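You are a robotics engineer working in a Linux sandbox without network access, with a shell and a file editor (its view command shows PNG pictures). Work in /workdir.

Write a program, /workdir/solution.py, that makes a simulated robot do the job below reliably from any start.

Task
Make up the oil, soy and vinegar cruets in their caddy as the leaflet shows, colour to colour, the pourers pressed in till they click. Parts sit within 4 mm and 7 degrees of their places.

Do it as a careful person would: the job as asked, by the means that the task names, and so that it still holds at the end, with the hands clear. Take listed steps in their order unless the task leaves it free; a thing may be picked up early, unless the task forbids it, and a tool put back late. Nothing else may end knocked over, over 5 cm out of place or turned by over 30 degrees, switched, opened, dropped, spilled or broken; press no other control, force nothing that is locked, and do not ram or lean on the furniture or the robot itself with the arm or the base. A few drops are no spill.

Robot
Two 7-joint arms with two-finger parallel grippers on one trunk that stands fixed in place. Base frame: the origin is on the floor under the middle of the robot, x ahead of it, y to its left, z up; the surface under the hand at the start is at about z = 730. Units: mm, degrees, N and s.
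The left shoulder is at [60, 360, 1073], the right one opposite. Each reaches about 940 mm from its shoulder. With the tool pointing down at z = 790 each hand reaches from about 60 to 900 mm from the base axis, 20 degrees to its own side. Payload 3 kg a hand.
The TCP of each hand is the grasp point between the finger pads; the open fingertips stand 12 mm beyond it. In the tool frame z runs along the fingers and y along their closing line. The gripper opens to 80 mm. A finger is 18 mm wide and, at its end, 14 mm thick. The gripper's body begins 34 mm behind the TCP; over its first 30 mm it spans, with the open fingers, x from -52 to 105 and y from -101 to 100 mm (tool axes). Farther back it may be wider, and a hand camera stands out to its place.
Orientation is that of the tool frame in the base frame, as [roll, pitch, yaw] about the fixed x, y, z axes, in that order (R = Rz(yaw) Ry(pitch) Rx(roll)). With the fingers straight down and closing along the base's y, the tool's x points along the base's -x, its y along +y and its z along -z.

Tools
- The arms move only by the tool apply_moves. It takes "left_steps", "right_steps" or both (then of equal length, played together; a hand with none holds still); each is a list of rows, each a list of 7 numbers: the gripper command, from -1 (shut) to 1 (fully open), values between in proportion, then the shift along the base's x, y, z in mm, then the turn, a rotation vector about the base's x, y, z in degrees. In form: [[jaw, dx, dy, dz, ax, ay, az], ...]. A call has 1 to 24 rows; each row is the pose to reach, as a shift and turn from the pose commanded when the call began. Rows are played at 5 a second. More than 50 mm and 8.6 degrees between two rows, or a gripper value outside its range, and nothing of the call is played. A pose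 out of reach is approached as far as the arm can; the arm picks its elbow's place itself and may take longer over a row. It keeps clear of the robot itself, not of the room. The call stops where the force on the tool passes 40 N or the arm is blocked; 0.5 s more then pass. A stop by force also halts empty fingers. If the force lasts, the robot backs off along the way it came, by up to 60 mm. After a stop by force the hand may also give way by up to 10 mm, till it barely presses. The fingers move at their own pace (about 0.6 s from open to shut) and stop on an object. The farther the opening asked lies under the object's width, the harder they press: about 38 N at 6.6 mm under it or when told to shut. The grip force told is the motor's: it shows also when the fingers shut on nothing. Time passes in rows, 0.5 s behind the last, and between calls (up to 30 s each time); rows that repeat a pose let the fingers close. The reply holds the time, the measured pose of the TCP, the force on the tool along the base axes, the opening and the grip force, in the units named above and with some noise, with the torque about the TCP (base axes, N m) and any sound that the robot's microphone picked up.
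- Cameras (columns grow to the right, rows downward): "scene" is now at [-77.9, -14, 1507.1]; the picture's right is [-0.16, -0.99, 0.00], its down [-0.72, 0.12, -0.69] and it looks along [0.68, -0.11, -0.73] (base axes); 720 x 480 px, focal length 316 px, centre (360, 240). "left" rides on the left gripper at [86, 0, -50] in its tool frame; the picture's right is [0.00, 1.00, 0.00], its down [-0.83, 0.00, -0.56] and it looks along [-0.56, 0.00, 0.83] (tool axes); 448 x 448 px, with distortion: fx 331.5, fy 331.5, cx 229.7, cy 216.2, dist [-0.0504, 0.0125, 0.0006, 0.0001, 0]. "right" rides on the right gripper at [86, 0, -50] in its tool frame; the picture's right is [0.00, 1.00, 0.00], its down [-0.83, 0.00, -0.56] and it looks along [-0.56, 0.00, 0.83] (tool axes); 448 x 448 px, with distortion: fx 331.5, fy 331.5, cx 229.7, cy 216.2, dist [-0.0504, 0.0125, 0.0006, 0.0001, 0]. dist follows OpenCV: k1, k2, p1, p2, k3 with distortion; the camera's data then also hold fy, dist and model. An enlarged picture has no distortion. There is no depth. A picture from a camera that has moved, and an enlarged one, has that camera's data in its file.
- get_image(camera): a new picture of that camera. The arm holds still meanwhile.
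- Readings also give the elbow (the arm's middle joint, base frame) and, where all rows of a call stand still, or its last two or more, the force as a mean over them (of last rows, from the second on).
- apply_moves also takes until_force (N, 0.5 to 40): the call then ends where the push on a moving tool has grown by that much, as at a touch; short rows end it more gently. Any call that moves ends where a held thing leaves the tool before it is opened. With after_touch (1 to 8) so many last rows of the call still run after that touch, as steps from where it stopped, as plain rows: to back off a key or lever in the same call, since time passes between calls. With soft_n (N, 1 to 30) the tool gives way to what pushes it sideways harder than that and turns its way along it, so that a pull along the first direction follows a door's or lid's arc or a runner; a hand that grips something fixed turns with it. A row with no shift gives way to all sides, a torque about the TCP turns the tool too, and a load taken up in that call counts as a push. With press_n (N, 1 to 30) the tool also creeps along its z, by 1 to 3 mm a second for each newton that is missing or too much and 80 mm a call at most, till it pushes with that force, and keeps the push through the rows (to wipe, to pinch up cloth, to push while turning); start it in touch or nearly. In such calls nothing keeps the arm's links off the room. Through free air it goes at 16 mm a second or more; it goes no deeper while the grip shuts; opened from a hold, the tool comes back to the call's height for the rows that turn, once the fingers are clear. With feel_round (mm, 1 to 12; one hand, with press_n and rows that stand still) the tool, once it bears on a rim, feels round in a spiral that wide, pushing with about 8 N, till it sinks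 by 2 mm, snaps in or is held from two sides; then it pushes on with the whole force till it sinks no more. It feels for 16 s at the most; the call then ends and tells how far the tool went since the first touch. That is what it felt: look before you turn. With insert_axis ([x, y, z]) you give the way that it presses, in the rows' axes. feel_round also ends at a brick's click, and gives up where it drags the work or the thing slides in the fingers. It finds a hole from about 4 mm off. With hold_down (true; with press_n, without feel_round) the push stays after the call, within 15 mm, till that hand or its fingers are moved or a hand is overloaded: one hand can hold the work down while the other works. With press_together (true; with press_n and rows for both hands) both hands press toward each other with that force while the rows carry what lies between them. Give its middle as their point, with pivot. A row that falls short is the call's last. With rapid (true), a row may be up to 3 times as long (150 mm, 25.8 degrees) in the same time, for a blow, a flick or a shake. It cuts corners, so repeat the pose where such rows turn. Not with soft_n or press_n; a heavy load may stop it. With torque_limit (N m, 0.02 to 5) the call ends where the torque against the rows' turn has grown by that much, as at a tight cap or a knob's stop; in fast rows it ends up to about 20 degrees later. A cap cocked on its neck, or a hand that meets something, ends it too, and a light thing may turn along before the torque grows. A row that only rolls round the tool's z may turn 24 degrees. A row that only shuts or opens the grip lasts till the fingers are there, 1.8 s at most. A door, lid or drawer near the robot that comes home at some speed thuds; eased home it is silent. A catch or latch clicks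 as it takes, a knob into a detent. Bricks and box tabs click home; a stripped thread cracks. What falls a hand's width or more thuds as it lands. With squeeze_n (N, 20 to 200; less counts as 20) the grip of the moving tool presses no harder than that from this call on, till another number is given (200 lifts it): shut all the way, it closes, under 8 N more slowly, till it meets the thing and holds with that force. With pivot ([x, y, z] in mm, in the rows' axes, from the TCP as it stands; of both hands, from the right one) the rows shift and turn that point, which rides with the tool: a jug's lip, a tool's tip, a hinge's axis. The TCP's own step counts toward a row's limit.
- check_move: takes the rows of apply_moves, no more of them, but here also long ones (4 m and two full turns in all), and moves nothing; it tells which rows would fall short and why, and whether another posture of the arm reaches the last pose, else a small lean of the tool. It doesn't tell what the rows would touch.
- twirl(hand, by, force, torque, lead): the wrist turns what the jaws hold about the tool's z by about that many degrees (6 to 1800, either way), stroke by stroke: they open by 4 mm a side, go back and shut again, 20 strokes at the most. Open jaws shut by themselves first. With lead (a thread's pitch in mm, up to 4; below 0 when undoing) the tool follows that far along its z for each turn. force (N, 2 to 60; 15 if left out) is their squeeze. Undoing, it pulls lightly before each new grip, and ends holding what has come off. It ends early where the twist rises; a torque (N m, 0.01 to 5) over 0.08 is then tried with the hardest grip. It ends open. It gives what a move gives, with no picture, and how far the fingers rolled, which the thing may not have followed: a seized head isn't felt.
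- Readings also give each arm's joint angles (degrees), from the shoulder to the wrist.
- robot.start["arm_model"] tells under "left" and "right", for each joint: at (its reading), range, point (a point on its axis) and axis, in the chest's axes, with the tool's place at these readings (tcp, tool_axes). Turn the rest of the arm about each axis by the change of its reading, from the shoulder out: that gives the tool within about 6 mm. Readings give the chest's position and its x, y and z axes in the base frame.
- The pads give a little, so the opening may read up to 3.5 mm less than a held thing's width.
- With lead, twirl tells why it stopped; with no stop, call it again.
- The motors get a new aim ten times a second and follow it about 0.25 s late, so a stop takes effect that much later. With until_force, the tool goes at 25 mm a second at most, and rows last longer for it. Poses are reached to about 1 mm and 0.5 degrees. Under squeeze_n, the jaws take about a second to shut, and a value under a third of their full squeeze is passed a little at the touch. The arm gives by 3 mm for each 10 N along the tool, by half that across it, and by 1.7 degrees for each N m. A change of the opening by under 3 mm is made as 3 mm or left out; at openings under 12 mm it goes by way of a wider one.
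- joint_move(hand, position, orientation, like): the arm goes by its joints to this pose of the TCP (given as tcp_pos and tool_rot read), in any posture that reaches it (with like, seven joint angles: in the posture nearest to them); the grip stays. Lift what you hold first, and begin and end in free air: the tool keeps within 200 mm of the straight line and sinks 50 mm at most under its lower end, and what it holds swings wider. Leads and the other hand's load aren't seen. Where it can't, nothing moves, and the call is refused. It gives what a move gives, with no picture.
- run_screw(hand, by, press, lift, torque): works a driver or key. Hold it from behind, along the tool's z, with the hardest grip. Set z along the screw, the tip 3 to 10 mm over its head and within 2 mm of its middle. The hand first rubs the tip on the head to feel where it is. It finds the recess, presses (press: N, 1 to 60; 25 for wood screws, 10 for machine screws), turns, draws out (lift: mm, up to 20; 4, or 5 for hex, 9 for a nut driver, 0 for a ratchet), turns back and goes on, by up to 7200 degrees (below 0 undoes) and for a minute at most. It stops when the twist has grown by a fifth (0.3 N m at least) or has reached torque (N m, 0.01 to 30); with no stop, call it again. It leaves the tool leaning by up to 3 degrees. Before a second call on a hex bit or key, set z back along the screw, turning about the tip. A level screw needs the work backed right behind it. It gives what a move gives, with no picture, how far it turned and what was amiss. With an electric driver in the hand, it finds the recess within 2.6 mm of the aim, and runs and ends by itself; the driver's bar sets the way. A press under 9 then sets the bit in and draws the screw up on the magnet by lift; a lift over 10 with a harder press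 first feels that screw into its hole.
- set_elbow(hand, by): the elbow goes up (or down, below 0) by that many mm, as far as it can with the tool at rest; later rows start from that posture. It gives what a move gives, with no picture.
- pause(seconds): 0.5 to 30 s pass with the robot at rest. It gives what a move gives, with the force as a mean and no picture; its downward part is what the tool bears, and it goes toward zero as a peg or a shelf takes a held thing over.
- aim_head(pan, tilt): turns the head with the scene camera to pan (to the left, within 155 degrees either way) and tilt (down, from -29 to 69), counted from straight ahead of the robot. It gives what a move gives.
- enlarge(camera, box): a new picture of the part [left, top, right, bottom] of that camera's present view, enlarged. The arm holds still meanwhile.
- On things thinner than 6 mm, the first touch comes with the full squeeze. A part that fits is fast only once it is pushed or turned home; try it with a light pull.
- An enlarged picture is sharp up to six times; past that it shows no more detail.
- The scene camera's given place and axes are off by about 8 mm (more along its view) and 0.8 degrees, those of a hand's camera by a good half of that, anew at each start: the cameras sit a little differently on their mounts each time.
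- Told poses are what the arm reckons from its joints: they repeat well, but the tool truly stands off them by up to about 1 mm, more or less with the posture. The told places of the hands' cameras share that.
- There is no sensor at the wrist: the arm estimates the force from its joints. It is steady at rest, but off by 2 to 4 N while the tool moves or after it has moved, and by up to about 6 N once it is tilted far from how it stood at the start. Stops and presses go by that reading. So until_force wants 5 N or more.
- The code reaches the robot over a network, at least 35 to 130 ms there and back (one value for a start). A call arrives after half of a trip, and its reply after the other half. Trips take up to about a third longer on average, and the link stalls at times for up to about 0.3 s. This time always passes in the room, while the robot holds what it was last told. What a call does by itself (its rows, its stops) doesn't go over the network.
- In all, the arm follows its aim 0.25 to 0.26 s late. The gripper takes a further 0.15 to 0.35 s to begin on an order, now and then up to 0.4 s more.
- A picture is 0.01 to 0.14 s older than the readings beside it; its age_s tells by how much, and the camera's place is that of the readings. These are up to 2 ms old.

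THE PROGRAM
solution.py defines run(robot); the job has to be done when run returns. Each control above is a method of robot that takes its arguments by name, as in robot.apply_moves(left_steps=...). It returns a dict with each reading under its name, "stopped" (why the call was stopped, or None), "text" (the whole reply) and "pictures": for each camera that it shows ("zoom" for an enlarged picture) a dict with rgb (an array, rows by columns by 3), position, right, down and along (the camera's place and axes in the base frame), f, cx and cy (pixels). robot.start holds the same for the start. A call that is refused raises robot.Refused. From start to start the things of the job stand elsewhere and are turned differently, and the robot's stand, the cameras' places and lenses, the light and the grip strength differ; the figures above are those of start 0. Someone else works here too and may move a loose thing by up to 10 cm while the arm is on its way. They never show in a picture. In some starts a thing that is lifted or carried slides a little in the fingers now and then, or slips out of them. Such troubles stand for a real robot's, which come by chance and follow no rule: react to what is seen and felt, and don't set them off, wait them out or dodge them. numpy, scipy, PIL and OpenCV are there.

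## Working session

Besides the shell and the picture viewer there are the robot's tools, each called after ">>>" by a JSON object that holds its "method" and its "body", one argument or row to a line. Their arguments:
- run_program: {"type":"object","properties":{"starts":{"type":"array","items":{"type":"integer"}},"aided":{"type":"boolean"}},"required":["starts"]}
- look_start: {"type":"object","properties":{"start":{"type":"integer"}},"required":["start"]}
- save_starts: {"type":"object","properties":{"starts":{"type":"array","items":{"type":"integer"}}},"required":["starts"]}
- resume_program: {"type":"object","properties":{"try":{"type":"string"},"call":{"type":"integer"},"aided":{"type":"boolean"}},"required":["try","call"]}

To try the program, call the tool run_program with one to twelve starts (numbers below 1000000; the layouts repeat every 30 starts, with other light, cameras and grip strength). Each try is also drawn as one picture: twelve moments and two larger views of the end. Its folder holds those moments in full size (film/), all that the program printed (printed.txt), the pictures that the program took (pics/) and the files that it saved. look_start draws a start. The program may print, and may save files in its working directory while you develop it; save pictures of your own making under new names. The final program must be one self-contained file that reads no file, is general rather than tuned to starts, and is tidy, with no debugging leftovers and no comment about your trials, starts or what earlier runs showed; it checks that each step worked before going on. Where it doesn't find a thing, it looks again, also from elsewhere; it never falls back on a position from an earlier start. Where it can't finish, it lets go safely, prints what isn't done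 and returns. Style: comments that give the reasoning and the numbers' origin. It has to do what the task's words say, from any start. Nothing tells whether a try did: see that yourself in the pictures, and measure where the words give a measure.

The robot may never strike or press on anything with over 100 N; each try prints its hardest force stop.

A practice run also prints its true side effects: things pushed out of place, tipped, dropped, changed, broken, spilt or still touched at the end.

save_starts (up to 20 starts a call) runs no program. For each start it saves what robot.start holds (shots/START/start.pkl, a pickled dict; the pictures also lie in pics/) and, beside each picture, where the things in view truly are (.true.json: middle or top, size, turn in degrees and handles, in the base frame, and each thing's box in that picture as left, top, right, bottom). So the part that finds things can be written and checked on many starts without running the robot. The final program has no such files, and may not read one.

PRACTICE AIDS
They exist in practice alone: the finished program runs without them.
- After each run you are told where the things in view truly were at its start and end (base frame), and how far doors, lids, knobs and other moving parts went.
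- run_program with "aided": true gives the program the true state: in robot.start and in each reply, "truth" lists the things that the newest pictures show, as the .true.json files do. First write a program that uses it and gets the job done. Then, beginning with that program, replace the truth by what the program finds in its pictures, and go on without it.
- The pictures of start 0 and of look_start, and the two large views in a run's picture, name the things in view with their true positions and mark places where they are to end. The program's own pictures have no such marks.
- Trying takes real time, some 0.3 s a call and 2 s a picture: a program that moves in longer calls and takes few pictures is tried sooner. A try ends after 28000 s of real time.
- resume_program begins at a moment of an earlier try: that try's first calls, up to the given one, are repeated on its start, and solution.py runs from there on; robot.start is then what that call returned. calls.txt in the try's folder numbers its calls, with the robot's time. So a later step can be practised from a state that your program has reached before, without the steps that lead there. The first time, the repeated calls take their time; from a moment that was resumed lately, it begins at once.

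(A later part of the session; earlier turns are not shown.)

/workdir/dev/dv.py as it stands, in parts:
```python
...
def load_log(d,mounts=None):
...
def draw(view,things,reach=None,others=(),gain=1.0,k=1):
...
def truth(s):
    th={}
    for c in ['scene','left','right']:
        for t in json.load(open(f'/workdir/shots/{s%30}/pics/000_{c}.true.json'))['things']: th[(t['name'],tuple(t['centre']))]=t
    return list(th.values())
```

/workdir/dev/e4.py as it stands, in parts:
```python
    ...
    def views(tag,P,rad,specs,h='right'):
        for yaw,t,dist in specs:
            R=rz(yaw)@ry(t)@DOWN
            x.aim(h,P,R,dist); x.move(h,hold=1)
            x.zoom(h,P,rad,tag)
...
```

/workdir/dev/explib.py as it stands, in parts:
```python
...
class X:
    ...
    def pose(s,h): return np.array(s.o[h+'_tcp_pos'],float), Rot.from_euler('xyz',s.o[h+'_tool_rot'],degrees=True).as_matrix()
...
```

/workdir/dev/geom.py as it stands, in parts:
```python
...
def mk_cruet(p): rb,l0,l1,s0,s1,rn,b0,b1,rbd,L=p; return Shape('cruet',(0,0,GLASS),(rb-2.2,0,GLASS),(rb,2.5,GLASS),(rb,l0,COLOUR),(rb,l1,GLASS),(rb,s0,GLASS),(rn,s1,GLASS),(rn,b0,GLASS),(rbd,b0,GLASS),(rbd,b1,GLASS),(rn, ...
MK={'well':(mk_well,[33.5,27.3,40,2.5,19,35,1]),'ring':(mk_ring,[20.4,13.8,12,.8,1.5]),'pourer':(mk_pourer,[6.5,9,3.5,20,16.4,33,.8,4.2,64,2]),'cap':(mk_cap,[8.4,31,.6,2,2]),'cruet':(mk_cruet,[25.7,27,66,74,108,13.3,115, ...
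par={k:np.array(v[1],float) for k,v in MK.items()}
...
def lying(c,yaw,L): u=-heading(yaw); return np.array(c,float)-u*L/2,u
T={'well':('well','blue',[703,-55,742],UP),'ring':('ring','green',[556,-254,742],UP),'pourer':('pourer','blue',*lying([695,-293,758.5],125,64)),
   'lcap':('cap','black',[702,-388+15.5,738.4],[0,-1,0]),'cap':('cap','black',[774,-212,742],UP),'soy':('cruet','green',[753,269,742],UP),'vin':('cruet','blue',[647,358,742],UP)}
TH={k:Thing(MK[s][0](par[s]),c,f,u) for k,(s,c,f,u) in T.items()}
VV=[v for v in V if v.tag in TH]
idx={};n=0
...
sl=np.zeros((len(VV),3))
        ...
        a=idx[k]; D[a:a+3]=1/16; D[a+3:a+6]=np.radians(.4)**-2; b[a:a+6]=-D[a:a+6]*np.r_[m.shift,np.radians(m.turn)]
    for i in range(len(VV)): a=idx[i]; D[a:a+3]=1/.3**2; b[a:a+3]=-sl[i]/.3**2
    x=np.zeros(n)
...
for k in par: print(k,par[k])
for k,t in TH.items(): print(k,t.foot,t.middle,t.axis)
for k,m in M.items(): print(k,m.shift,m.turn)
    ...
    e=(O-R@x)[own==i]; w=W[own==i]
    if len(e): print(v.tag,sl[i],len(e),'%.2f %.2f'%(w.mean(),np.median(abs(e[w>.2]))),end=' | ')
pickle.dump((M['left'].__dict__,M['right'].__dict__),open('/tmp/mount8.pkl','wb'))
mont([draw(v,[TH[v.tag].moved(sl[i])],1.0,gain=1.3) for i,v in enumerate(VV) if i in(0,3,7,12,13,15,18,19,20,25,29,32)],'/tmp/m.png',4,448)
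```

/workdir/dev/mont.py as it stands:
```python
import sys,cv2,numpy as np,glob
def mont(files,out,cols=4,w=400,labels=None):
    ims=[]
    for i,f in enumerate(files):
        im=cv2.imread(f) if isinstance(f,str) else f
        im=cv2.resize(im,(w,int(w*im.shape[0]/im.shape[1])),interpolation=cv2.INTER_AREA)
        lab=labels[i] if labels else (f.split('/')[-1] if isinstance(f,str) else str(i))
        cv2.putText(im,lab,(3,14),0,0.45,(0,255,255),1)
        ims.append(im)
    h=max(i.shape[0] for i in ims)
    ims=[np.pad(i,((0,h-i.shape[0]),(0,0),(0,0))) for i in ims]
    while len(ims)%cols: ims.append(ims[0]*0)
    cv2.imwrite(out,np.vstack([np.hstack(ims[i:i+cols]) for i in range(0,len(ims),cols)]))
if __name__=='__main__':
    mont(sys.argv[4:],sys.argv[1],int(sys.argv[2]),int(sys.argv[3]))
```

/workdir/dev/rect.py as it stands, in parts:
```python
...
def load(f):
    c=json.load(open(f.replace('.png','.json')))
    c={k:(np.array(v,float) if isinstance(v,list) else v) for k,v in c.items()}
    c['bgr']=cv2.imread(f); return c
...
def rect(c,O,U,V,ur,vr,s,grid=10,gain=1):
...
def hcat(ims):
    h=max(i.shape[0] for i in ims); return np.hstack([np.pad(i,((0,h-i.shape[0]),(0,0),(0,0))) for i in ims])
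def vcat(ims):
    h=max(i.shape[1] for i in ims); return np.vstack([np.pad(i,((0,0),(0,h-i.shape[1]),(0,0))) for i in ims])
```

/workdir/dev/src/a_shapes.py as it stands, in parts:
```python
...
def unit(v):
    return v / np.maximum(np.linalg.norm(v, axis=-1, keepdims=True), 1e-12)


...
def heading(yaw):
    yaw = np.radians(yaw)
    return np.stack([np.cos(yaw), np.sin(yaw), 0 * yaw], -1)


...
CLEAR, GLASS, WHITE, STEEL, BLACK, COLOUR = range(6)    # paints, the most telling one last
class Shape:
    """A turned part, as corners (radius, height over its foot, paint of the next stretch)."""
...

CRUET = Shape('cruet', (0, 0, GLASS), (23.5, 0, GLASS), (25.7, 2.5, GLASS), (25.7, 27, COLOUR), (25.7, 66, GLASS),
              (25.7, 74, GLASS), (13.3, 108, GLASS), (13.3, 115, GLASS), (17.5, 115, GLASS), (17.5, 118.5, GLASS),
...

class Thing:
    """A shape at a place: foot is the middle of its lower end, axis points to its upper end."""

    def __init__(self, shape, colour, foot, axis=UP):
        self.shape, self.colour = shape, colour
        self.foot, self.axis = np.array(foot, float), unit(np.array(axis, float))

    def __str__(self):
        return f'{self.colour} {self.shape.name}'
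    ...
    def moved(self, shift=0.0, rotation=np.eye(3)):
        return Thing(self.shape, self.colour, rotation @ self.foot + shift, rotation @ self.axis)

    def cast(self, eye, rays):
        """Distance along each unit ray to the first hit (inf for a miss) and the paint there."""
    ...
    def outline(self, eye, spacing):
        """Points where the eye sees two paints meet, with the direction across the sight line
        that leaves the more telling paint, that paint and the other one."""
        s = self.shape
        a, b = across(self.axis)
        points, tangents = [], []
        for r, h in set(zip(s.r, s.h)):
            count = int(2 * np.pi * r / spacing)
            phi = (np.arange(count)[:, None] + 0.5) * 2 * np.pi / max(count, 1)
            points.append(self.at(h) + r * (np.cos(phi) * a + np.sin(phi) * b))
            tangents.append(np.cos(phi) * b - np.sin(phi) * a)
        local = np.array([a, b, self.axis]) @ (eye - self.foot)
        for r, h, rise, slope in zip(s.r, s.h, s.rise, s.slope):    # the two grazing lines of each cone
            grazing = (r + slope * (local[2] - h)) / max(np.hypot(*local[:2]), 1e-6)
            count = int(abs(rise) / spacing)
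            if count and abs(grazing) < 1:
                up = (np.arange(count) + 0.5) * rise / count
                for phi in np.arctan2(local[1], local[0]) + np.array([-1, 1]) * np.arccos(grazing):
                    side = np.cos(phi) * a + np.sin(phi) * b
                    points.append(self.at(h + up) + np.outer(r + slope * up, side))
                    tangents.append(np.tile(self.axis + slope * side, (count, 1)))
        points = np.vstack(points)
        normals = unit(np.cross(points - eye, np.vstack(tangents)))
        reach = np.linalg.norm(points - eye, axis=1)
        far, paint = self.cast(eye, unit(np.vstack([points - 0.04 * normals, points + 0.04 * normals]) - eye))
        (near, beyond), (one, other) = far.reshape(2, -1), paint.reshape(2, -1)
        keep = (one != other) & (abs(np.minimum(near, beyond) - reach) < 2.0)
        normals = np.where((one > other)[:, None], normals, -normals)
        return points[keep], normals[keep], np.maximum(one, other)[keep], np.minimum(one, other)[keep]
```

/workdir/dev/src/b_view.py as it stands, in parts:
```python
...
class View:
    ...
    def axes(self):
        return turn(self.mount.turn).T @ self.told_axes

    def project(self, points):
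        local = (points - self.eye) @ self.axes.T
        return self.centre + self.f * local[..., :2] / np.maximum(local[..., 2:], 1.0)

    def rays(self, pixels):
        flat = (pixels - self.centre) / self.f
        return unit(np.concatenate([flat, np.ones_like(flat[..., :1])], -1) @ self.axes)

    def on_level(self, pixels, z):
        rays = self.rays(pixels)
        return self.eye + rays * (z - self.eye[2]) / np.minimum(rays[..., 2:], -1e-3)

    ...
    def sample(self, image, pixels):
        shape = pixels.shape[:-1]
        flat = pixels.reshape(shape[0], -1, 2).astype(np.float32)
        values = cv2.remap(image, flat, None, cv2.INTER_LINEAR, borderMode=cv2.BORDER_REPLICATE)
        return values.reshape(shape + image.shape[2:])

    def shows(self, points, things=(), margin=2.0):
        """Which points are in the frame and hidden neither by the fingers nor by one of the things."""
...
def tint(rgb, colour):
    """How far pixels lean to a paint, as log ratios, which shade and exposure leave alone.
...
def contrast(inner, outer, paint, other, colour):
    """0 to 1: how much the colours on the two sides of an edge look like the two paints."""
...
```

View /tmp/m.png

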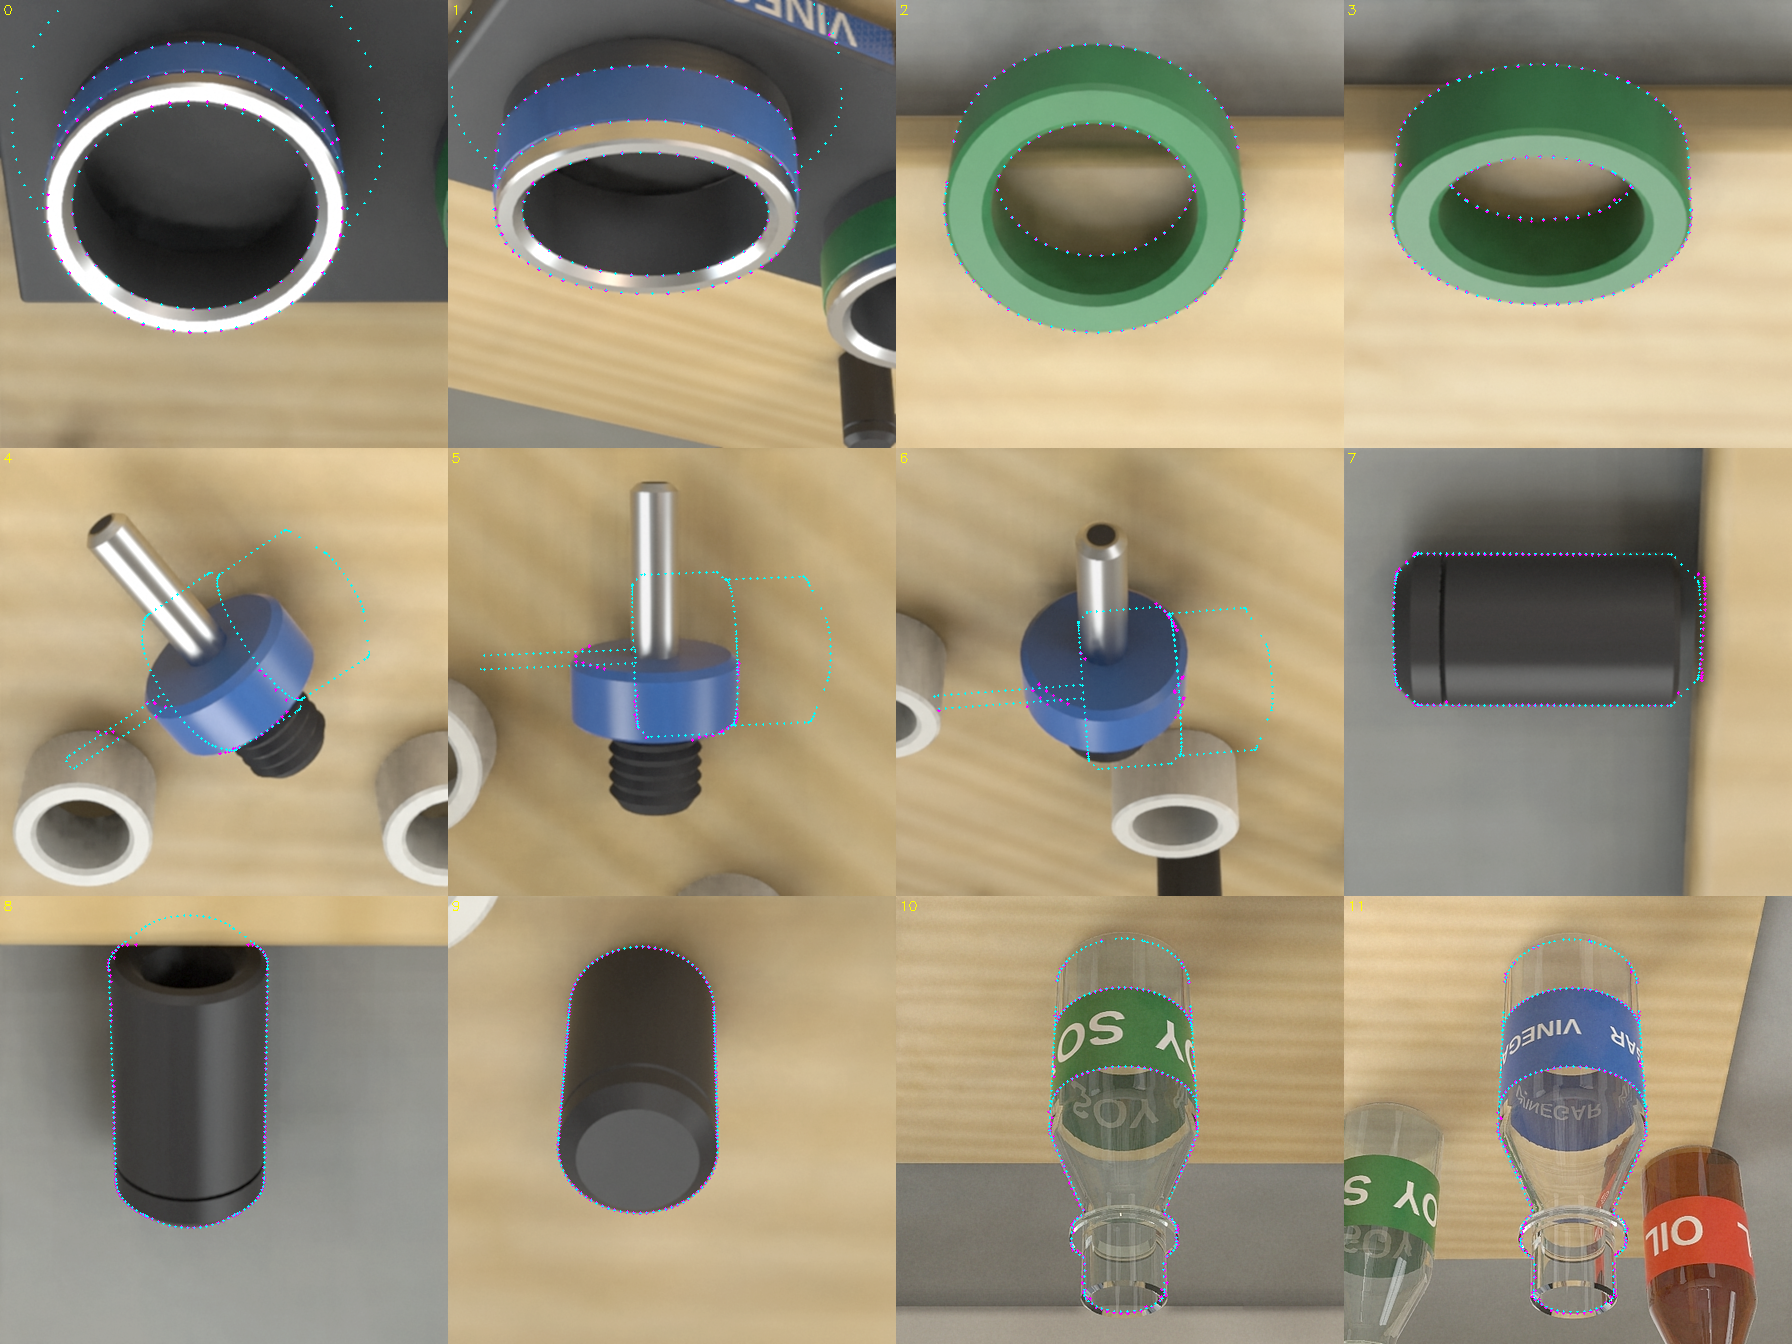

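```bash
cd /workdir; python3 - <<'E'
s=open('dev/geom.py').read()
s=s.replace("lying([695,-293,758.5],125,64)","lying([695,-293,758.5],35,64)")
s=s.replace("[33.5,27.3,40,2.5,19,35,1]","[32.8,26.6,40,2.3,22,35.5,1.5]")
s=s.replace("    for i in range(len(VV)): a=idx[i]; D[a:a+3]","    for k,j in (('ring',2),('cap',1),('cap',2),('cruet',9),('cruet',0),('well',2),('pourer',8)): D[idx['s'+k]+j]=1e6\n    for i in range(len(VV)): a=idx[i]; D[a:a+3]")
s=s.replace("[25.7,27,66","[26,27,66")
s=s.replace("for k,t in TH.items(): print(k,t.foot","for k,t in TH.items(): print(k,t.foot")
s=s.replace("    if len(e): print(","    if len(e) and v.tag in('pourer','lcap','cap'): print(")
s=s.replace("mont([draw(v,[TH[v.tag].moved(sl[i])],1.0,gain=1.3) for i,v in enumerate(VV) if i in(0,3,7,12,13,15,18,19,20,25,29,32)],'/tmp/m.png',4,448)",
"""W=[Thing(TH['well'].shape,c,[703,y,742]) for c,y in (('blue',-56),('green',30),('red',116))]
cv=[v for v in V if v.tag=='caddy']
print(fit(W,cv,priors=[[(UP,0,742,.05),(np.eye(3)[0],0,703,50)]]*3),[w.at(40) for w in W])
fv=[v for v in V if v.tag=='fix']
from rect import rect,hcat
def cam(v): return dict(position=v.eye,right=v.axes[0],down=v.axes[1],along=v.axes[2],f=v.f,cx=v.centre[0]+.5,cy=v.centre[1]+.5,bgr=v.rgb[:,:,::-1].copy())
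a=rect(cam(fv[0]),[723,30,761],[0,-1,0],[1,0,0],(170,370),(-20,60),3,10)
b=rect(cam(fv[0]),[723,30,742],[0,-1,0],[1,0,0],(170,370),(90,260),3,10)
cv2.imwrite('/tmp/m.png',hcat([draw(VV[15],[TH['pourer'].moved(sl[15])],1.),draw(VV[13],[TH['pourer'].moved(sl[13])],1.),np.vstack([b,a])]))""")
open('dev/geom.py','w').write(s)
E
python3 dev/geom.py
```

```text
well [33.06 26.69 40.    2.39 21.4  35.04  2.03]
ring [20.47 14.13 12.    0.66  1.31]
pourer [ 7.21  9.21  2.8  17.98 16.35 29.89  0.67  3.13 64.    2.76]
cap [ 8.47 31.    0.6   2.06  2.07]
cruet [ 26.    31.42  67.86  76.69 110.01  12.48 118.94 120.54  17.17 140.  ]
well [702.75 -56.84 742.01] [702.75 -56.84 762.01] [0. 0. 1.]
ring [ 555.79 -252.99  741.95] [ 555.79 -252.99  747.95] [0. 0. 1.]
pourer [ 720.75 -273.93  758.13] [ 694.6  -292.37  758.6 ] [-0.82 -0.58  0.01]
lcap [ 701.9  -371.47  738.06] [ 701.89 -386.97  738.02] [-0. -1. -0.]
cap [ 773.3  -210.84  741.96] [ 773.3  -210.84  757.46] [ 0. -0.  1.]
soy [753.22 270.07 742.02] [753.22 270.07 812.02] [-0.  0.  1.]
vin [647.18 359.22 742.  ] [647.18 359.22 812.  ] [-0.  0.  1.]
left [-0.76  2.11  1.31] [0.04 0.18 0.25]
right [ 3.7   2.69 -7.53] [-0.51  0.23  0.06]
pourer [-0.09 -0.07 -0.08] 190 0.54 0.09 | pourer [ 0.03 -0.16  0.08] 188 0.55 0.09 | pourer [0.06 0.22 0.11] 193 0.55 0.06 | pourer [ 0.18 -0.04  0.16] 190 0.58 0.07 | pourer [ 0.05 -0.12 -0.14] 196 0.51 0.08 | pourer [-0.22  0.17 -0.13] 152 0.51 0.06 | lcap [0.12 0.17 0.04] 157 0.56 0.03 | lcap [ 0.08 -0.07 -0.03] 166 0.71 0.02 | lcap [-0.14  0.05 -0.  ] 158 0.65 0.02 | lcap [ 0.19 -0.11  0.03] 159 0.54 0.01 | lcap [-0.09 -0.01 -0.09] 167 0.61 0.02 | lcap [-0.16 -0.03  0.06] 158 0.51 0.03 | cap [-0.14  0.09 -0.09] 159 1.00 0.01 | cap [ 0.15 -0.02  0.02] 157 1.00 0.01 | cap [ 0.26 -0.19 -0.08] 157 0.96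 0.01 | cap [-0.28  0.12 -0.18] 168 1.00 0.02 | [np.float64(0.5588535174063752), np.float64(0.566120373575311), np.float64(0.6524579397633544)] [array([702.8 , -56.91, 781.99]), array([702.82,  30.33, 781.98]), array([702.95, 118.64, 781.99])]
```

View /tmp/m.png

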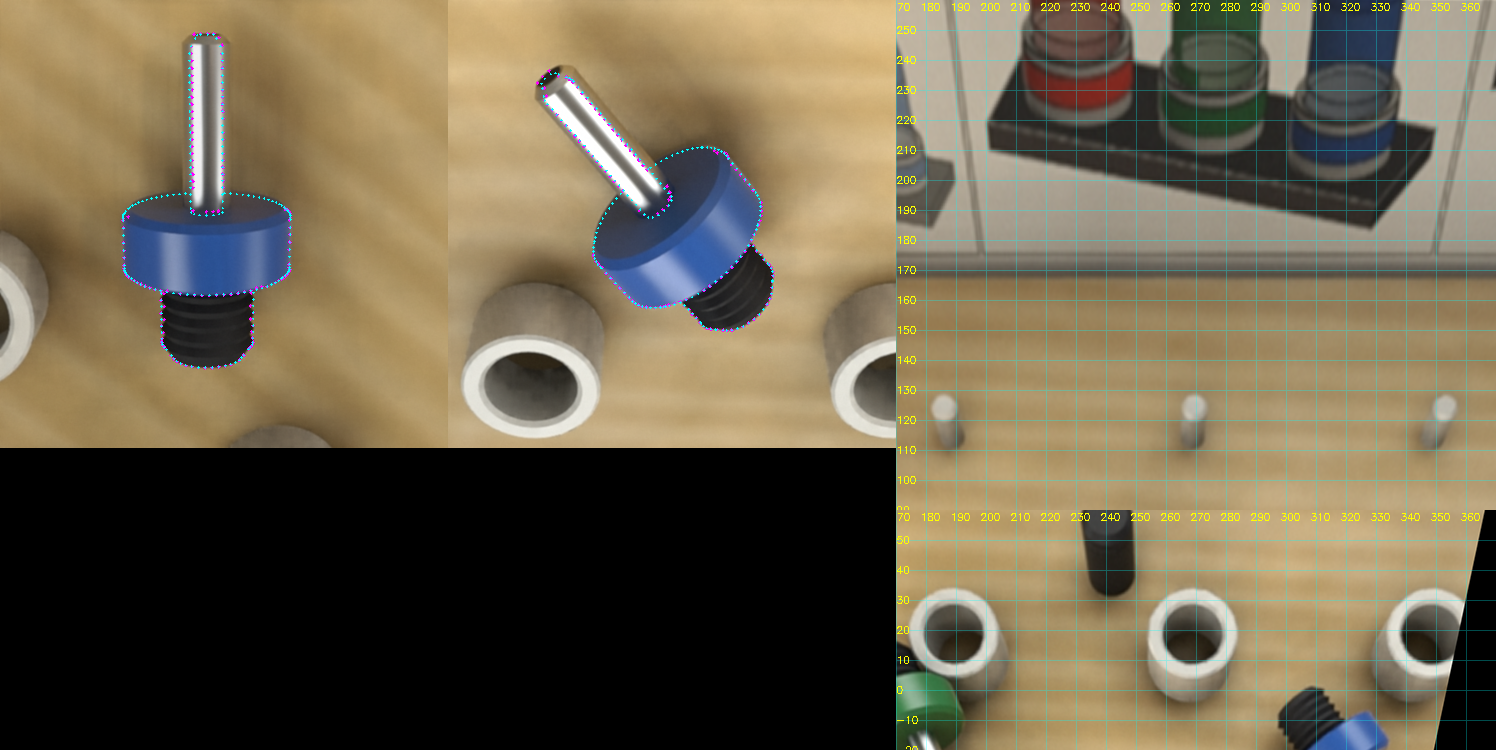

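```bash
cd /workdir; python3 - <<'E'
import re
s=open('dev/src/a_shapes.py').read()
a=s.index("CRUET = Shape"); b=s.index("class Thing")
s=s[:a]+'''# Outlines measured by fitting enlarged hand-camera pictures taken from many sides.
CRUET = Shape('cruet', (0, 0, GLASS), (23.5, 0, GLASS), (26, 2.5, GLASS), (26, 28, COLOUR), (26, 66, GLASS),
              (26, 74, GLASS), (13.2, 109, GLASS), (13.2, 115.5, GLASS), (17.5, 115.5, GLASS), (17.5, 119, GLASS),
              (13.2, 119, GLASS), (13.2, 139, GLASS), (12, 140, GLASS), (0, 140, GLASS))
RING = Shape('ring', (14.1, 1.3, COLOUR), (15.4, 0, COLOUR), (19.8, 0, COLOUR), (20.45, 0.65, COLOUR),
             (20.45, 11.35, COLOUR), (19.8, 12, COLOUR), (15.4, 12, COLOUR), (14.1, 10.7, COLOUR), (14.1, 1.3, COLOUR))
POURER = Shape('pourer', (0, 0, BLACK), (7.2, 0, BLACK), (9.2, 2.8, BLACK), (9.2, 18, COLOUR), (15.7, 18, COLOUR),
               (16.35, 18.7, COLOUR), (16.35, 29.3, COLOUR), (15.7, 30, COLOUR), (4.4, 30, STEEL), (4.4, 62, STEEL),
               (2.8, 64, STEEL), (0, 64, STEEL))
CAP = Shape('cap', (0, 0, BLACK), (7.9, 0, BLACK), (8.47, 0.6, BLACK), (8.47, 28.9, BLACK), (6.4, 31, BLACK),
            (0, 31, BLACK))
WELL = Shape('well', (33, 10, CLEAR), (33, 21.4, COLOUR), (33, 35, STEEL), (33, 38, STEEL), (31, 40, STEEL),
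             (29.2, 40, STEEL), (26.7, 37.6, BLACK), (26.7, 10, BLACK), (0, 10, BLACK))
SLEEVE = Shape('sleeve', (15, 0, WHITE), (15, 19, WHITE), (10, 19, WHITE), (10, 0, WHITE))
PEG = Shape('peg', (4, 0, WHITE), (4, 12, WHITE), (0, 12, WHITE))


'''+s[b:]
s=s.replace("keep = (one != other) & (abs","keep = (one != other) & (abs")
open('dev/src/a_shapes.py','w').write(s)
E
grep -ho '{"name": "cruet leaflet[^}]*}' shots/*/pics/000_*.true.json | head -3
cat > /tmp/a.py <<'E'
exec(open('/workdir/dev/dv.py').read())
from rect import rect,hcat,vcat,load
def cam(v): return dict(position=v.eye,right=v.axes[0],down=v.axes[1],along=v.axes[2],f=v.f,cx=v.centre[0]+.5,cy=v.centre[1]+.5,bgr=v.rgb[:,:,::-1].copy())
V,M=load_log('runs/007_start6')
R=[v for v in V if v.hand=='right']
sift=cv2.SIFT_create(); F=[sift.detectAndCompute(cv2.resize(cv2.cvtColor(v.rgb,cv2.COLOR_RGB2GRAY),None,fx=2,fy=2),None) for v in R]
pts=[]
for i in range(6):
  for j in range(i):
    for m,n in cv2.BFMatcher().knnMatch(F[i][1],F[j][1],k=2):
        if m.distance<.7*n.distance:
            a=R[i].rays(np.array(F[i][0][m.queryIdx].pt)/2-.25); b=R[j].rays(np.array(F[j][0][m.trainIdx].pt)/2-.25)
            t=np.linalg.lstsq(np.c_[a,-b],R[j].eye-R[i].eye,rcond=None)[0]; p=R[i].eye+t[0]*a
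            if np.linalg.norm(p-R[j].eye-t[1]*b)<2 and 880<p[0]<1100 and p[2]>745: pts.append(p)
pts=np.array(pts); c=np.polyfit(pts[:,2]-730,pts[:,0],1)
for k in range(5):
    e=abs(np.polyval(c,pts[:,2]-730)-pts[:,0]); g=e<max(3,np.median(e)*2); c=np.polyfit(pts[g,2]-730,pts[g,0],1)
print(len(pts),g.sum(),c,np.degrees(np.arctan(c[0])))
up=unit(np.array([c[0],0,1]))
a=rect(cam(R[1]),[c[1],-370,730],[0,-1,0],up,(-220,220),(-10,290),1.6,20)
b=rect(cam(V[0]),[723,-70,730],[0,-1,0],[1,0,0],(-720,0),(100,500),1,20)
z=load('runs/004_start0/pics/004_zoom.png')
d=rect(z,[c[1]-50,-420,730],[0,-1,0],up,(-220,220),(-10,290),1.6,20)
cv2.imwrite('/tmp/m.png',vcat([hcat([a,d]),b]))
E
python3 /tmp/a.py
```

```text
{"name": "cruet leaflet", "centre": [943.0, -370.0, 863.0], "size": [420.0, 193.0, 265.0], "yaw": -90.0, "tilt": 0, "foot_top_z": [730.0, 995.0]}
{"name": "cruet leaflet", "centre": [943.0, -370.0, 863.0], "size": [420.0, 193.0, 265.0], "yaw": -90.0, "tilt": 0, "foot_top_z": [730.0, 995.0], "box": [-7, 294, 286, 453]}
{"name": "cruet leaflet", "centre": [943.0, -370.0, 863.0], "size": [420.0, 193.0, 265.0], "yaw": -90.0, "tilt": 0, "foot_top_z": [730.0, 995.0], "box": [354, 129, 462, 211]}
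267 213 [  0.55 895.45] 28.745165514436167
```

View /tmp/m.png

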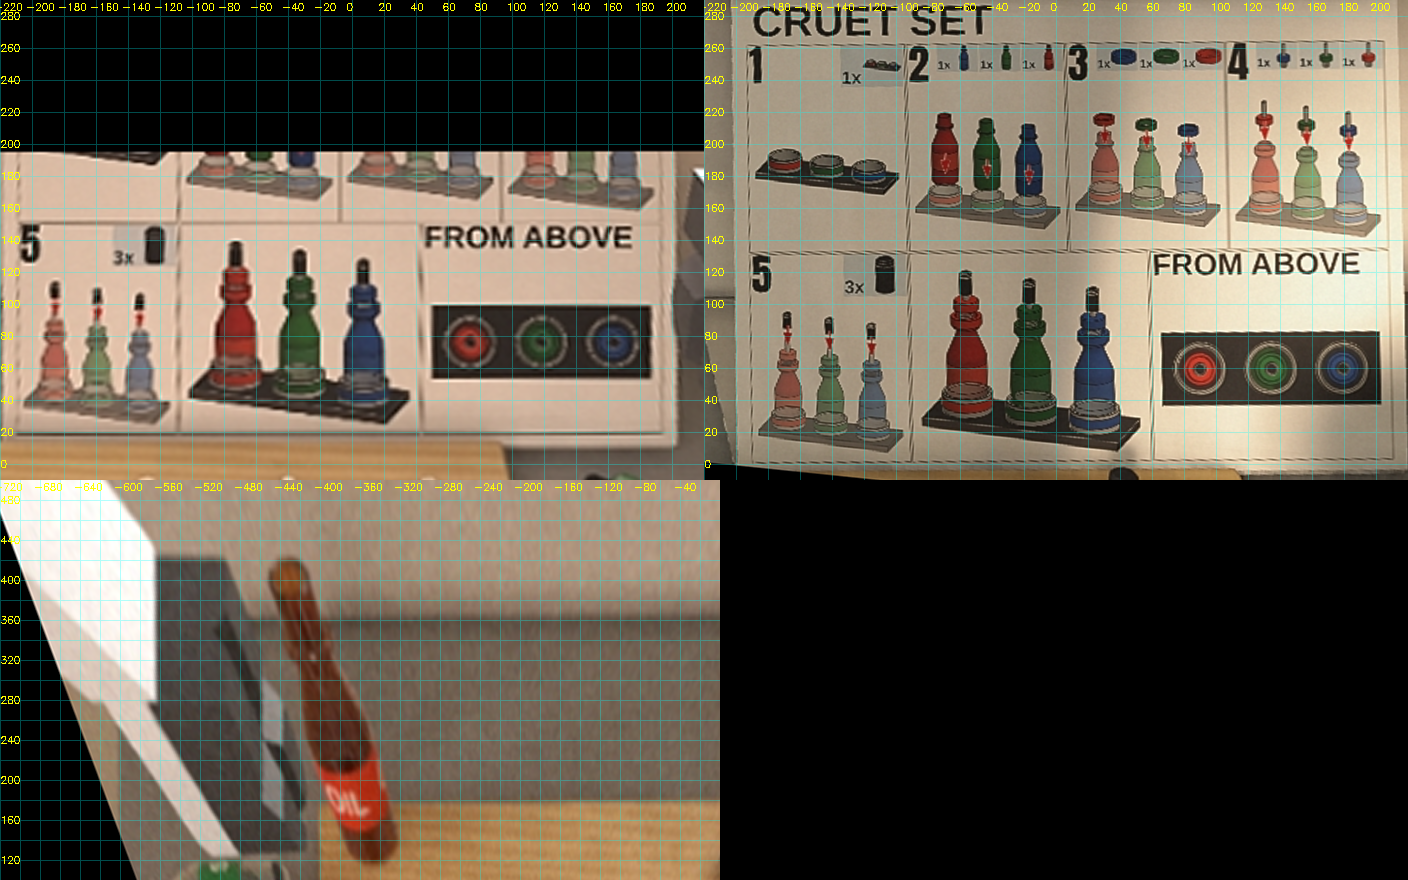

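```bash
cd /workdir
cat > dev/src/c_find.py <<'E'


# ---------------------------------------------------------------- finding things

COLOURS = ('red', 'green', 'blue')
BOARD_TOP = TABLE + 12
BOARD_HALF = np.array([170.0, 400.0])
# For each shape: the height of its painted band, the least and most area (mm2) that it shows,
# and how far the middle of that patch may lie from the band's own.
MARKS = {CRUET: (47, 250, 6000, 27), RING: (6, 150, 2600, 10), POURER: (24, 100, 2000, 8), CAP: (15.5, 90, 1500, 10),
         WELL: (28, 60, 2500, 40)}


def grid(*ranges):
    return np.stack(np.meshgrid(*ranges, indexing='ij'), -1).reshape(-1, len(ranges))


def span(half, step):
    return np.arange(-round(half / step), round(half / step) + 1) * float(step)


def rest_poses(shape):
    """The ways a shape comes to rest: its axis, and the height of its band over what it lies on."""
    poses = [(UP, MARKS[shape][0])]
    if shape in (CRUET, POURER, CAP):
        poses += [(heading(yaw), shape.radius) for yaw in range(0, 360 if shape is POURER else 180, 15)]
    if shape is POURER:    # tipped onto its stopper
        poses += [(unit(heading(yaw) + 0.47 * UP), 17.5) for yaw in range(0, 360, 30)]
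    if shape is RING:      # half off the board
        poses += [(unit(UP + 0.5 * heading(yaw)), 14) for yaw in range(0, 360, 90)]
    return poses


def patches(view, colour):
    """Middles and pixel counts of the picture's patches of a colour."""
    rgb = cv2.GaussianBlur(view.rgb.astype(np.float32), (0, 0), 0.8)
    if colour == 'black':
        # Dark against the surroundings: a closing of about 45 mm wipes a cap out, and leaves shadows.
        size = int(45 * view.f / max(view.eye[2] - TABLE, 100)) | 1
        light = rgb.max(-1) + 8
        mask = light < 0.55 * cv2.morphologyEx(light, cv2.MORPH_CLOSE, np.ones((size, size), np.uint8))
        mask &= np.max([tint(rgb, c) for c in COLOURS], 0) < 0.35
        mask = cv2.morphologyEx(mask.astype(np.uint8), cv2.MORPH_OPEN, np.ones((size // 8 | 1,) * 2, np.uint8))
    else:
        mask = cv2.morphologyEx((tint(rgb, colour) > 0.35).astype(np.uint8), cv2.MORPH_CLOSE, np.ones((3, 3), np.uint8))
    _, _, stats, middles = cv2.connectedComponentsWithStats(mask)
    return zip(middles[1:], stats[1:, cv2.CC_STAT_AREA])


def match(thing, views, shifts, others=()):
    """For each shift of the thing, 0 to 1: how well the painted edges of its outline meet the views.
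    One view alone gives two thirds at most, so that agreement between views wins."""
    total, weight = np.zeros(len(shifts)), 0.5
    for view in views:
        if (abs(view.project(thing.middle) - view.size / 2) > 0.6 * view.size).any():
            continue
        scale = view.scale(thing.middle)
        points, normals, paint, other = thing.outline(view.eye, thing.shape.radius / 5)
        painted = paint >= BLACK
        if painted.sum() < 8:
            continue
        keep = painted & view.shows(points, [*others, *([view.held] if view.held else [])])
        if keep.sum() < 0.3 * painted.sum():
            continue
        moves = view.project(thing.middle + shifts) - view.project(thing.middle)
        image, side = view.rgb.astype(np.float32), max(1.7 * scale, 1.8) * normals[keep]
        inner, outer = (view.sample(image, view.project(points[keep] + k * side)[:, None] + moves) for k in (-1, 1))
        total += contrast(inner, outer, paint[keep], other[keep], thing.colour).sum(0) / painted.sum()
        weight += keep.sum() / painted.sum()
    return total / weight


def search(shape, colour, views, known, allowed, levels=(TABLE, BOARD_TOP)):
    """Places where the views show such a thing, as (score, thing), the best first.
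    Patches that a known thing explains are passed over, and so are places that allowed() rejects."""
    band, least, most, play = MARKS[shape]
    near = grid(span(play, max(2, play / 10)), span(play, max(2, play / 10)), [0])
    close = grid(span(6, 2), span(6, 2), span(4, 4))
    found = []
    for view in views:
        for pixel, count in patches(view, colour):
            spot, ray = view.on_level(pixel, BOARD_TOP + 12), view.rays(pixel[None])
            if not (least < count * view.scale(spot) ** 2 < most and view.shows(spot[None])[0]):
                continue
            if any(t.cast(view.eye, ray)[1][0] == (BLACK if colour == 'black' else COLOUR) and
                   colour in ('black', t.colour) for t in known):
                continue
            if any(score > 0.5 and np.linalg.norm(np.cross(t.at(band) - view.eye, ray[0])) < play + 2
                   for score, t in found):
                continue
            poses = []
            for axis, height in rest_poses(shape):
                spot = view.on_level(pixel, np.mean(levels) + height)
                if allowed(spot):
                    thing = Thing(shape, colour, spot - band * axis, axis)
                    scores = match(thing, [view], near)
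                    poses.append((scores.max() + 0.05 * (axis is UP), height, thing.moved(near[scores.argmax()])))
            options = []
            for score, height, thing in sorted(poses, key=lambda pose: -pose[0])[:3]:
                sight = thing.at(band) - view.eye
                for level in levels if score > 0.2 else ():
                    option = thing.moved(sight * (level + height - thing.at(band)[2]) / sight[2])
                    scores = match(option, views, close, known)
                    options.append((scores.max(), option.moved(close[scores.argmax()])))
            if options:
                found.append(max(options, key=lambda option: option[0]))
    best = []
    for score, thing in sorted(found, key=lambda option: -option[0]):
        if all(np.linalg.norm(thing.at(band) - t.at(band)) > 1.7 * shape.radius for _, t in best):
            best.append((score, thing))
    return best


def flipped(thing):
    """The same thing end for end, about its painted band."""
    band = MARKS[thing.shape][0]
    return Thing(thing.shape, thing.colour, thing.at(2 * band), -thing.axis)


def best_layout(score, views, start, stages):
    """Coarse-to-fine search for the (x, y, yaw) of a flat layout; stages are (half ranges, steps)."""
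    best = np.array(start, float)
    for halves, steps in stages:
        trials = best + grid(*map(span, halves, steps))
        ahead, left = heading(trials[:, 2])[:, None], heading(trials[:, 2] + 90)[:, None]

        def place(local):
            return trials[:, None] * [1, 1, 0] + local[:, :1] * ahead + local[:, 1:2] * left + local[:, 2:] * UP

        best = trials[sum(score(view, place) for view in views).argmax()]
    return best


def read(view, image, points):
    """The image's values at points, and whether these lie in the frame and clear of the fingers."""
    pixels = view.project(points)
    seen = ((pixels > 0) & (pixels < view.size - 1)).all(-1)
    seen &= (pixels[..., 1] < 0.68 * view.size[1]) | (abs(pixels[..., 0] / view.size[0] - 0.5) < 0.23)
    return view.sample(image, pixels), seen


def find_board(views, guess):
    """The board's (x, y, yaw): its outline is where yellow bamboo gives way to the grey table."""
    rim = np.array([[x, y, BOARD_TOP] for x in (-170, 170) for y in span(380, 40)] +
                   [[x, y, BOARD_TOP] for x in span(150, 20) for y in (-400, 400)], float)
    outward = np.c_[np.sign(rim[:, :2]) * (abs(rim[:, :2]) == BOARD_HALF), np.zeros(len(rim))]

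    def score(view, place):
        yellow = cv2.GaussianBlur(np.log((view.rgb[..., 1] + 10.0) / (view.rgb[..., 2] + 10.0)), (0, 0), 1.0)
        yellow = yellow.astype(np.float32)
        total = 0
        for gap in (2.5, 12):    # the wide gap draws the coarse search in, the narrow one sets the edge
            (inner, seen), (outer, also) = (read(view, yellow, place(rim + k * gap * outward)) for k in (-1, 1))
            total = total + (np.clip(inner - outer, -0.3, 0.3) * seen * also).sum(1)
        return total

    return best_layout(score, views, guess, [((100, 100, 6), (10, 10, 1.5)), ((10, 10, 1.2), (2, 2, 0.3)),
                                             ((1.5, 1.5, 0.2), (0.5, 0.5, 0.1))])


LEAFLET_LEAN = np.array([np.sin(np.radians(28)), 0, np.cos(np.radians(28))])    # up its face


def find_leaflet(views, board):
    """The (x, y, yaw) of the leaflet's lower edge, from its three large cruets and its view from above."""
    marks = {colour: np.array([[0, cruet, TABLE] + up * LEAFLET_LEAN for up in (50, 60, 70, 80)] +
                              [[0, disc + side, TABLE] + 64 * LEAFLET_LEAN for side in (-6, 6)])
             for colour, cruet, disc in zip(COLOURS, (66, 25, -14), (-81, -126, -171))}

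    def score(view, place):
        rgb = cv2.GaussianBlur(view.rgb.astype(np.float32), (0, 0), 2.0)
        return sum(np.multiply(*read(view, np.clip(tint(rgb, colour), 0, 0.5), place(points))).sum(1)
                   for colour, points in marks.items())

    behind = np.r_[board[:2] + (BOARD_HALF[0] + 40) * heading(board[2])[:2], board[2]]
    return best_layout(score, views, behind, [((60, 560, 10), (10, 10, 5)), ((10, 10, 4), (2, 2, 1))])
E
cat > dev/t_find.py <<'E'
exec(open('/workdir/dev/dv.py').read())
NAMES={'oil cruet':CRUET,'soy cruet':CRUET,'vinegar cruet':CRUET,'drip ring':RING,'pourer':POURER,'dust cap':CAP}
def onboard(p): return 330<p[0]<1030 and abs(p[1])<850
for s in map(int,sys.argv[1:]):
    t0=time.time()
    V,M=load_log(f'runs/007_start{s}'); tr=truth(s)
    W=[]
    for c in COLOURS:
        r=search(WELL,c,V,[],onboard,levels=(BOARD_TOP,)); W.append(r[0][1]); print(s,'well',c,[round(a,2) for a,_ in r[:3]],end=';')
    pri=[[(UP,0,742,.2)]+[(e,h,w.foot@e,3) for e in np.eye(3)[:2] for h in (-500,500)] for w in W]
    for h in M:
        sh=fit(W,[v for v in V if v.hand==h],(8,4,2),priors=pri,mount=M[h])
    print(np.array(sh),[w.at(40) for w in W],'%.1fs'%(time.time()-t0))
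    mid=W[1].at(40); d=W[0].at(40)-W[2].at(40); yaw=np.degrees(np.arctan2(d[1],d[0]))-90
    b=find_board(V,[mid[0],mid[1],yaw]); l=find_leaflet(V,b); print('  board',b,'leaflet',l+[96.5,0,0],[t['centre'] for t in tr if t['name'][:4] in('long','crue')],'%.1fs'%(time.time()-t0))
    def allowed(p): return onboard(p) and not(p[0]>l[0]+5 and abs(p[1]-l[1])<215)
    known=list(W)
    for shape,cols in ((CRUET,COLOURS),(RING,COLOURS),(POURER,COLOURS),(CAP,['black'])):
        for c in cols:
            r=search(shape,c,V,known,allowed); n=3 if shape is CAP else 1
            for sc,t in r[:n]:
                sh=fit([t],V,(4,2),others=known)[0]
                if shape is CRUET and t.tilt>45:
                    f=flipped(t); s2=fit([f],V,(4,2),others=known)[0]; print('[flip %.2f %.2f]'%(sh,s2),end='')
                    if s2>sh: t,sh=f,s2
                known.append(t)
                e=min(np.linalg.norm(t.middle-x['centre']) for x in tr if NAMES.get(x['name']) is shape)
                print(' %s%s %.2f/%.2f e%.0f t%.0f'%(shape.name[:2],c[0],sc,sh,e,t.tilt),'!!' if e>6 else '',end='')
            print('(%s)'%','.join('%.2f'%a for a,_ in r[n:n+1]),end=';')
    print(' %.1fs'%(time.time()-t0))
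E
python3 dev/t_find.py 0 1 2 3
```

```text
0 well red [np.float64(0.66), np.float64(0.21), np.float64(0.17)];0 well green [np.float64(0.63), np.float64(0.19), np.float64(0.17)];0 well blue [np.float64(0.61), np.float64(0.14), np.float64(0.09)];[0.81 0.75 0.75] [array([648.98, -29.32, 781.96]), array([ 649.09, -117.23,  782.08]), array([ 649.29, -205.45,  781.97])] 1.5s
  board [ 667.59 -119.23    0.2 ] leaflet [ 952.09 -416.5    -2.8 ] [[673.0, -120.0, 745.0]] 3.3s
 crr 0.74/0.81 e6 t1 (0.42); crg 0.41/0.44 e7 t4 !!(0.35); crb 0.39/0.41 e7 t2 !!(0.35); rir 0.91/0.92 e4 t1 (0.47); rig 0.89/0.94 e4 t1 (0.33); rib 0.81/0.86 e4 t0 (0.28); por 0.87/0.86 e5 t90 (0.68); pog 0.79/0.81 e4 t89 (0.44); pob 0.67/0.70 e4 t88 (0.42); cab 0.90/0.97 e4 t3  cab 0.89/1.00 e4 t4  cab 0.86/0.95 e4 t3 (0.56); 19.7s
1 well red [np.float64(0.51), np.float64(0.17), np.float64(0.16)];1 well green [np.float64(0.56), np.float64(0.19), np.float64(0.18)];1 well blue [np.float64(0.61), np.float64(0.19), np.float64(0.17)];[0.81 0.75 0.76] [array([654.49,  15.03, 781.94]), array([654.59, -72.84, 782.03]), array([ 654.86, -160.78,  781.99])] 1.4s
  board [673.09 -73.84   0.02] leaflet [ 961.59 -353.76   -2.98] [[673.0, -70.0, 745.0]] 3.2s
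 crr 0.78/0.82 e4 t1 (0.39); crg 0.63/0.67 e4 t2 (0.39); crb 0.41/0.51 e4 t1 (0.39); rir 0.91/0.94 e4 t1 (0.34); rig 0.90/0.99 e4 t1 (0.34); rib 0.89/0.94 e4 t1 (0.29); por 0.78/0.77 e3 t90 (0.52); pog 0.80/0.80 e4 t89 (0.49); pob 0.81/0.82 e4 t88 (0.44); cab 0.88/0.97 e4 t0  cab 0.87/0.96 e4 t2  cab 0.84/0.96 e4 t1 (0.60); 17.7s
2 well red [np.float64(0.71), np.float64(0.17), np.float64(0.16)];2 well green [np.float64(0.72), np.float64(0.16), np.float64(0.16)];2 well blue [np.float64(0.78), np.float64(0.19), np.float64(0.15)];[0.83 0.76 0.77] [array([652.04, -24.92, 782.  ]), array([ 652.07, -112.95,  781.99]), array([ 652.07, -201.13,  782.03])] 1.3s
  board [ 670.57 -113.45    0.01] leaflet [ 963.07 -449.42   -3.99] [[673.0, -120.0, 745.0]] 3.0s
 crr 0.67/0.67 e7 t1 !!(0.47); crg 0.37/0.46 e6 t2 (0.34); crb 0.40/0.42 e8 t3 !!(0.37); rir 0.91/0.96 e7 t1 !!(0.32); rig 0.89/0.98 e7 t0 !!(0.30); rib 0.90/0.96 e7 t25 !!(0.31); por 0.82/0.81 e7 t65 !!(0.54); pog 0.73/0.77 e7 t89 !!(0.46); pob 0.80/0.80 e6 t89 !!(0.46); cab 0.91/0.98 e7 t2 !! cab 0.87/0.98 e7 t1 !! cab 0.86/0.95 e7 t1 !!(0.58); 18.2s
3 well red [np.float64(0.48), np.float64(0.17), np.float64(0.16)];3 well green [np.float64(0.62), np.float64(0.17), np.float64(0.17)];3 well blue [np.float64(0.71), np.float64(0.17), np.float64(0.15)];[0.77 0.82 0.86] [array([657.65, -26.08, 781.97]), array([ 657.71, -114.2 ,  781.97]), array([ 657.8 , -202.39,  782.05])] 1.4s
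  board [ 675.71 -115.2     0.05] leaflet [ 962.2  -413.03   -4.95] [[673.0, -120.0, 745.0], [943.0, -420.0, 863.0]] 3.1s
 crr 0.68/0.77 e7 t1 !!(0.40); crg 0.46/0.49 e7 t3 !!(0.43); crb 0.44/0.35 e170 t6 !!(0.42); rir 0.86/0.92 e7 t1 !!(0.29); rig 0.89/0.99 e7 t1 !!(0.33); rib 0.89/0.94 e7 t28 !!(0.34); por 0.83/0.88 e8 t92 !!(0.54); pog 0.82/0.82 e7 t91 !!(0.45); pob 0.87/0.90 e7 t89 !!(0.53); cab 0.92/1.00 e7 t1 !! cab 0.91/1.00 e7 t0 !! cab 0.79/0.80 e7 t1 !!(0.58); 19.9s
```

```bash
cd /workdir; cat > /tmp/a.py <<'E'
exec(open('/workdir/dev/dv.py').read())
ims=[]
for s in (3,0,2):
    V,M=load_log(f'runs/007_start{s}')
    for nm,c in (('soy cruet','green'),('vinegar cruet','blue')):
        t=[x for x in truth(s) if x['name']==nm][0]; th=Thing(CRUET,c,np.array(t['centre'])-70*UP)
        fit([th],V,(8,4,2)); n=0
        for v in V:
            if v.shows(th.at(np.array([20,47,80]))).all() and n<4:
                n+=1; q=v.project(th.at(60)).astype(int)
                im=draw(v,[th],2,k=3); tt=cv2.resize(np.clip(tint(v.rgb.astype(np.float32),c)*200+50,0,255).astype(np.uint8),None,fx=3,fy=3); tt=np.dstack([tt]*3)
                cut=lambda a: np.pad(a,((200,200),(200,200),(0,0)))[q[1]*3+200-130:q[1]*3+200+130,q[0]*3+200-110:q[0]*3+200+110]
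                ims.append(np.hstack([cut(im),cut(tt)]))
mont(ims[:16],'/tmp/m.png',4,440)
E
python3 /tmp/a.py
```

```text
(no output)
```

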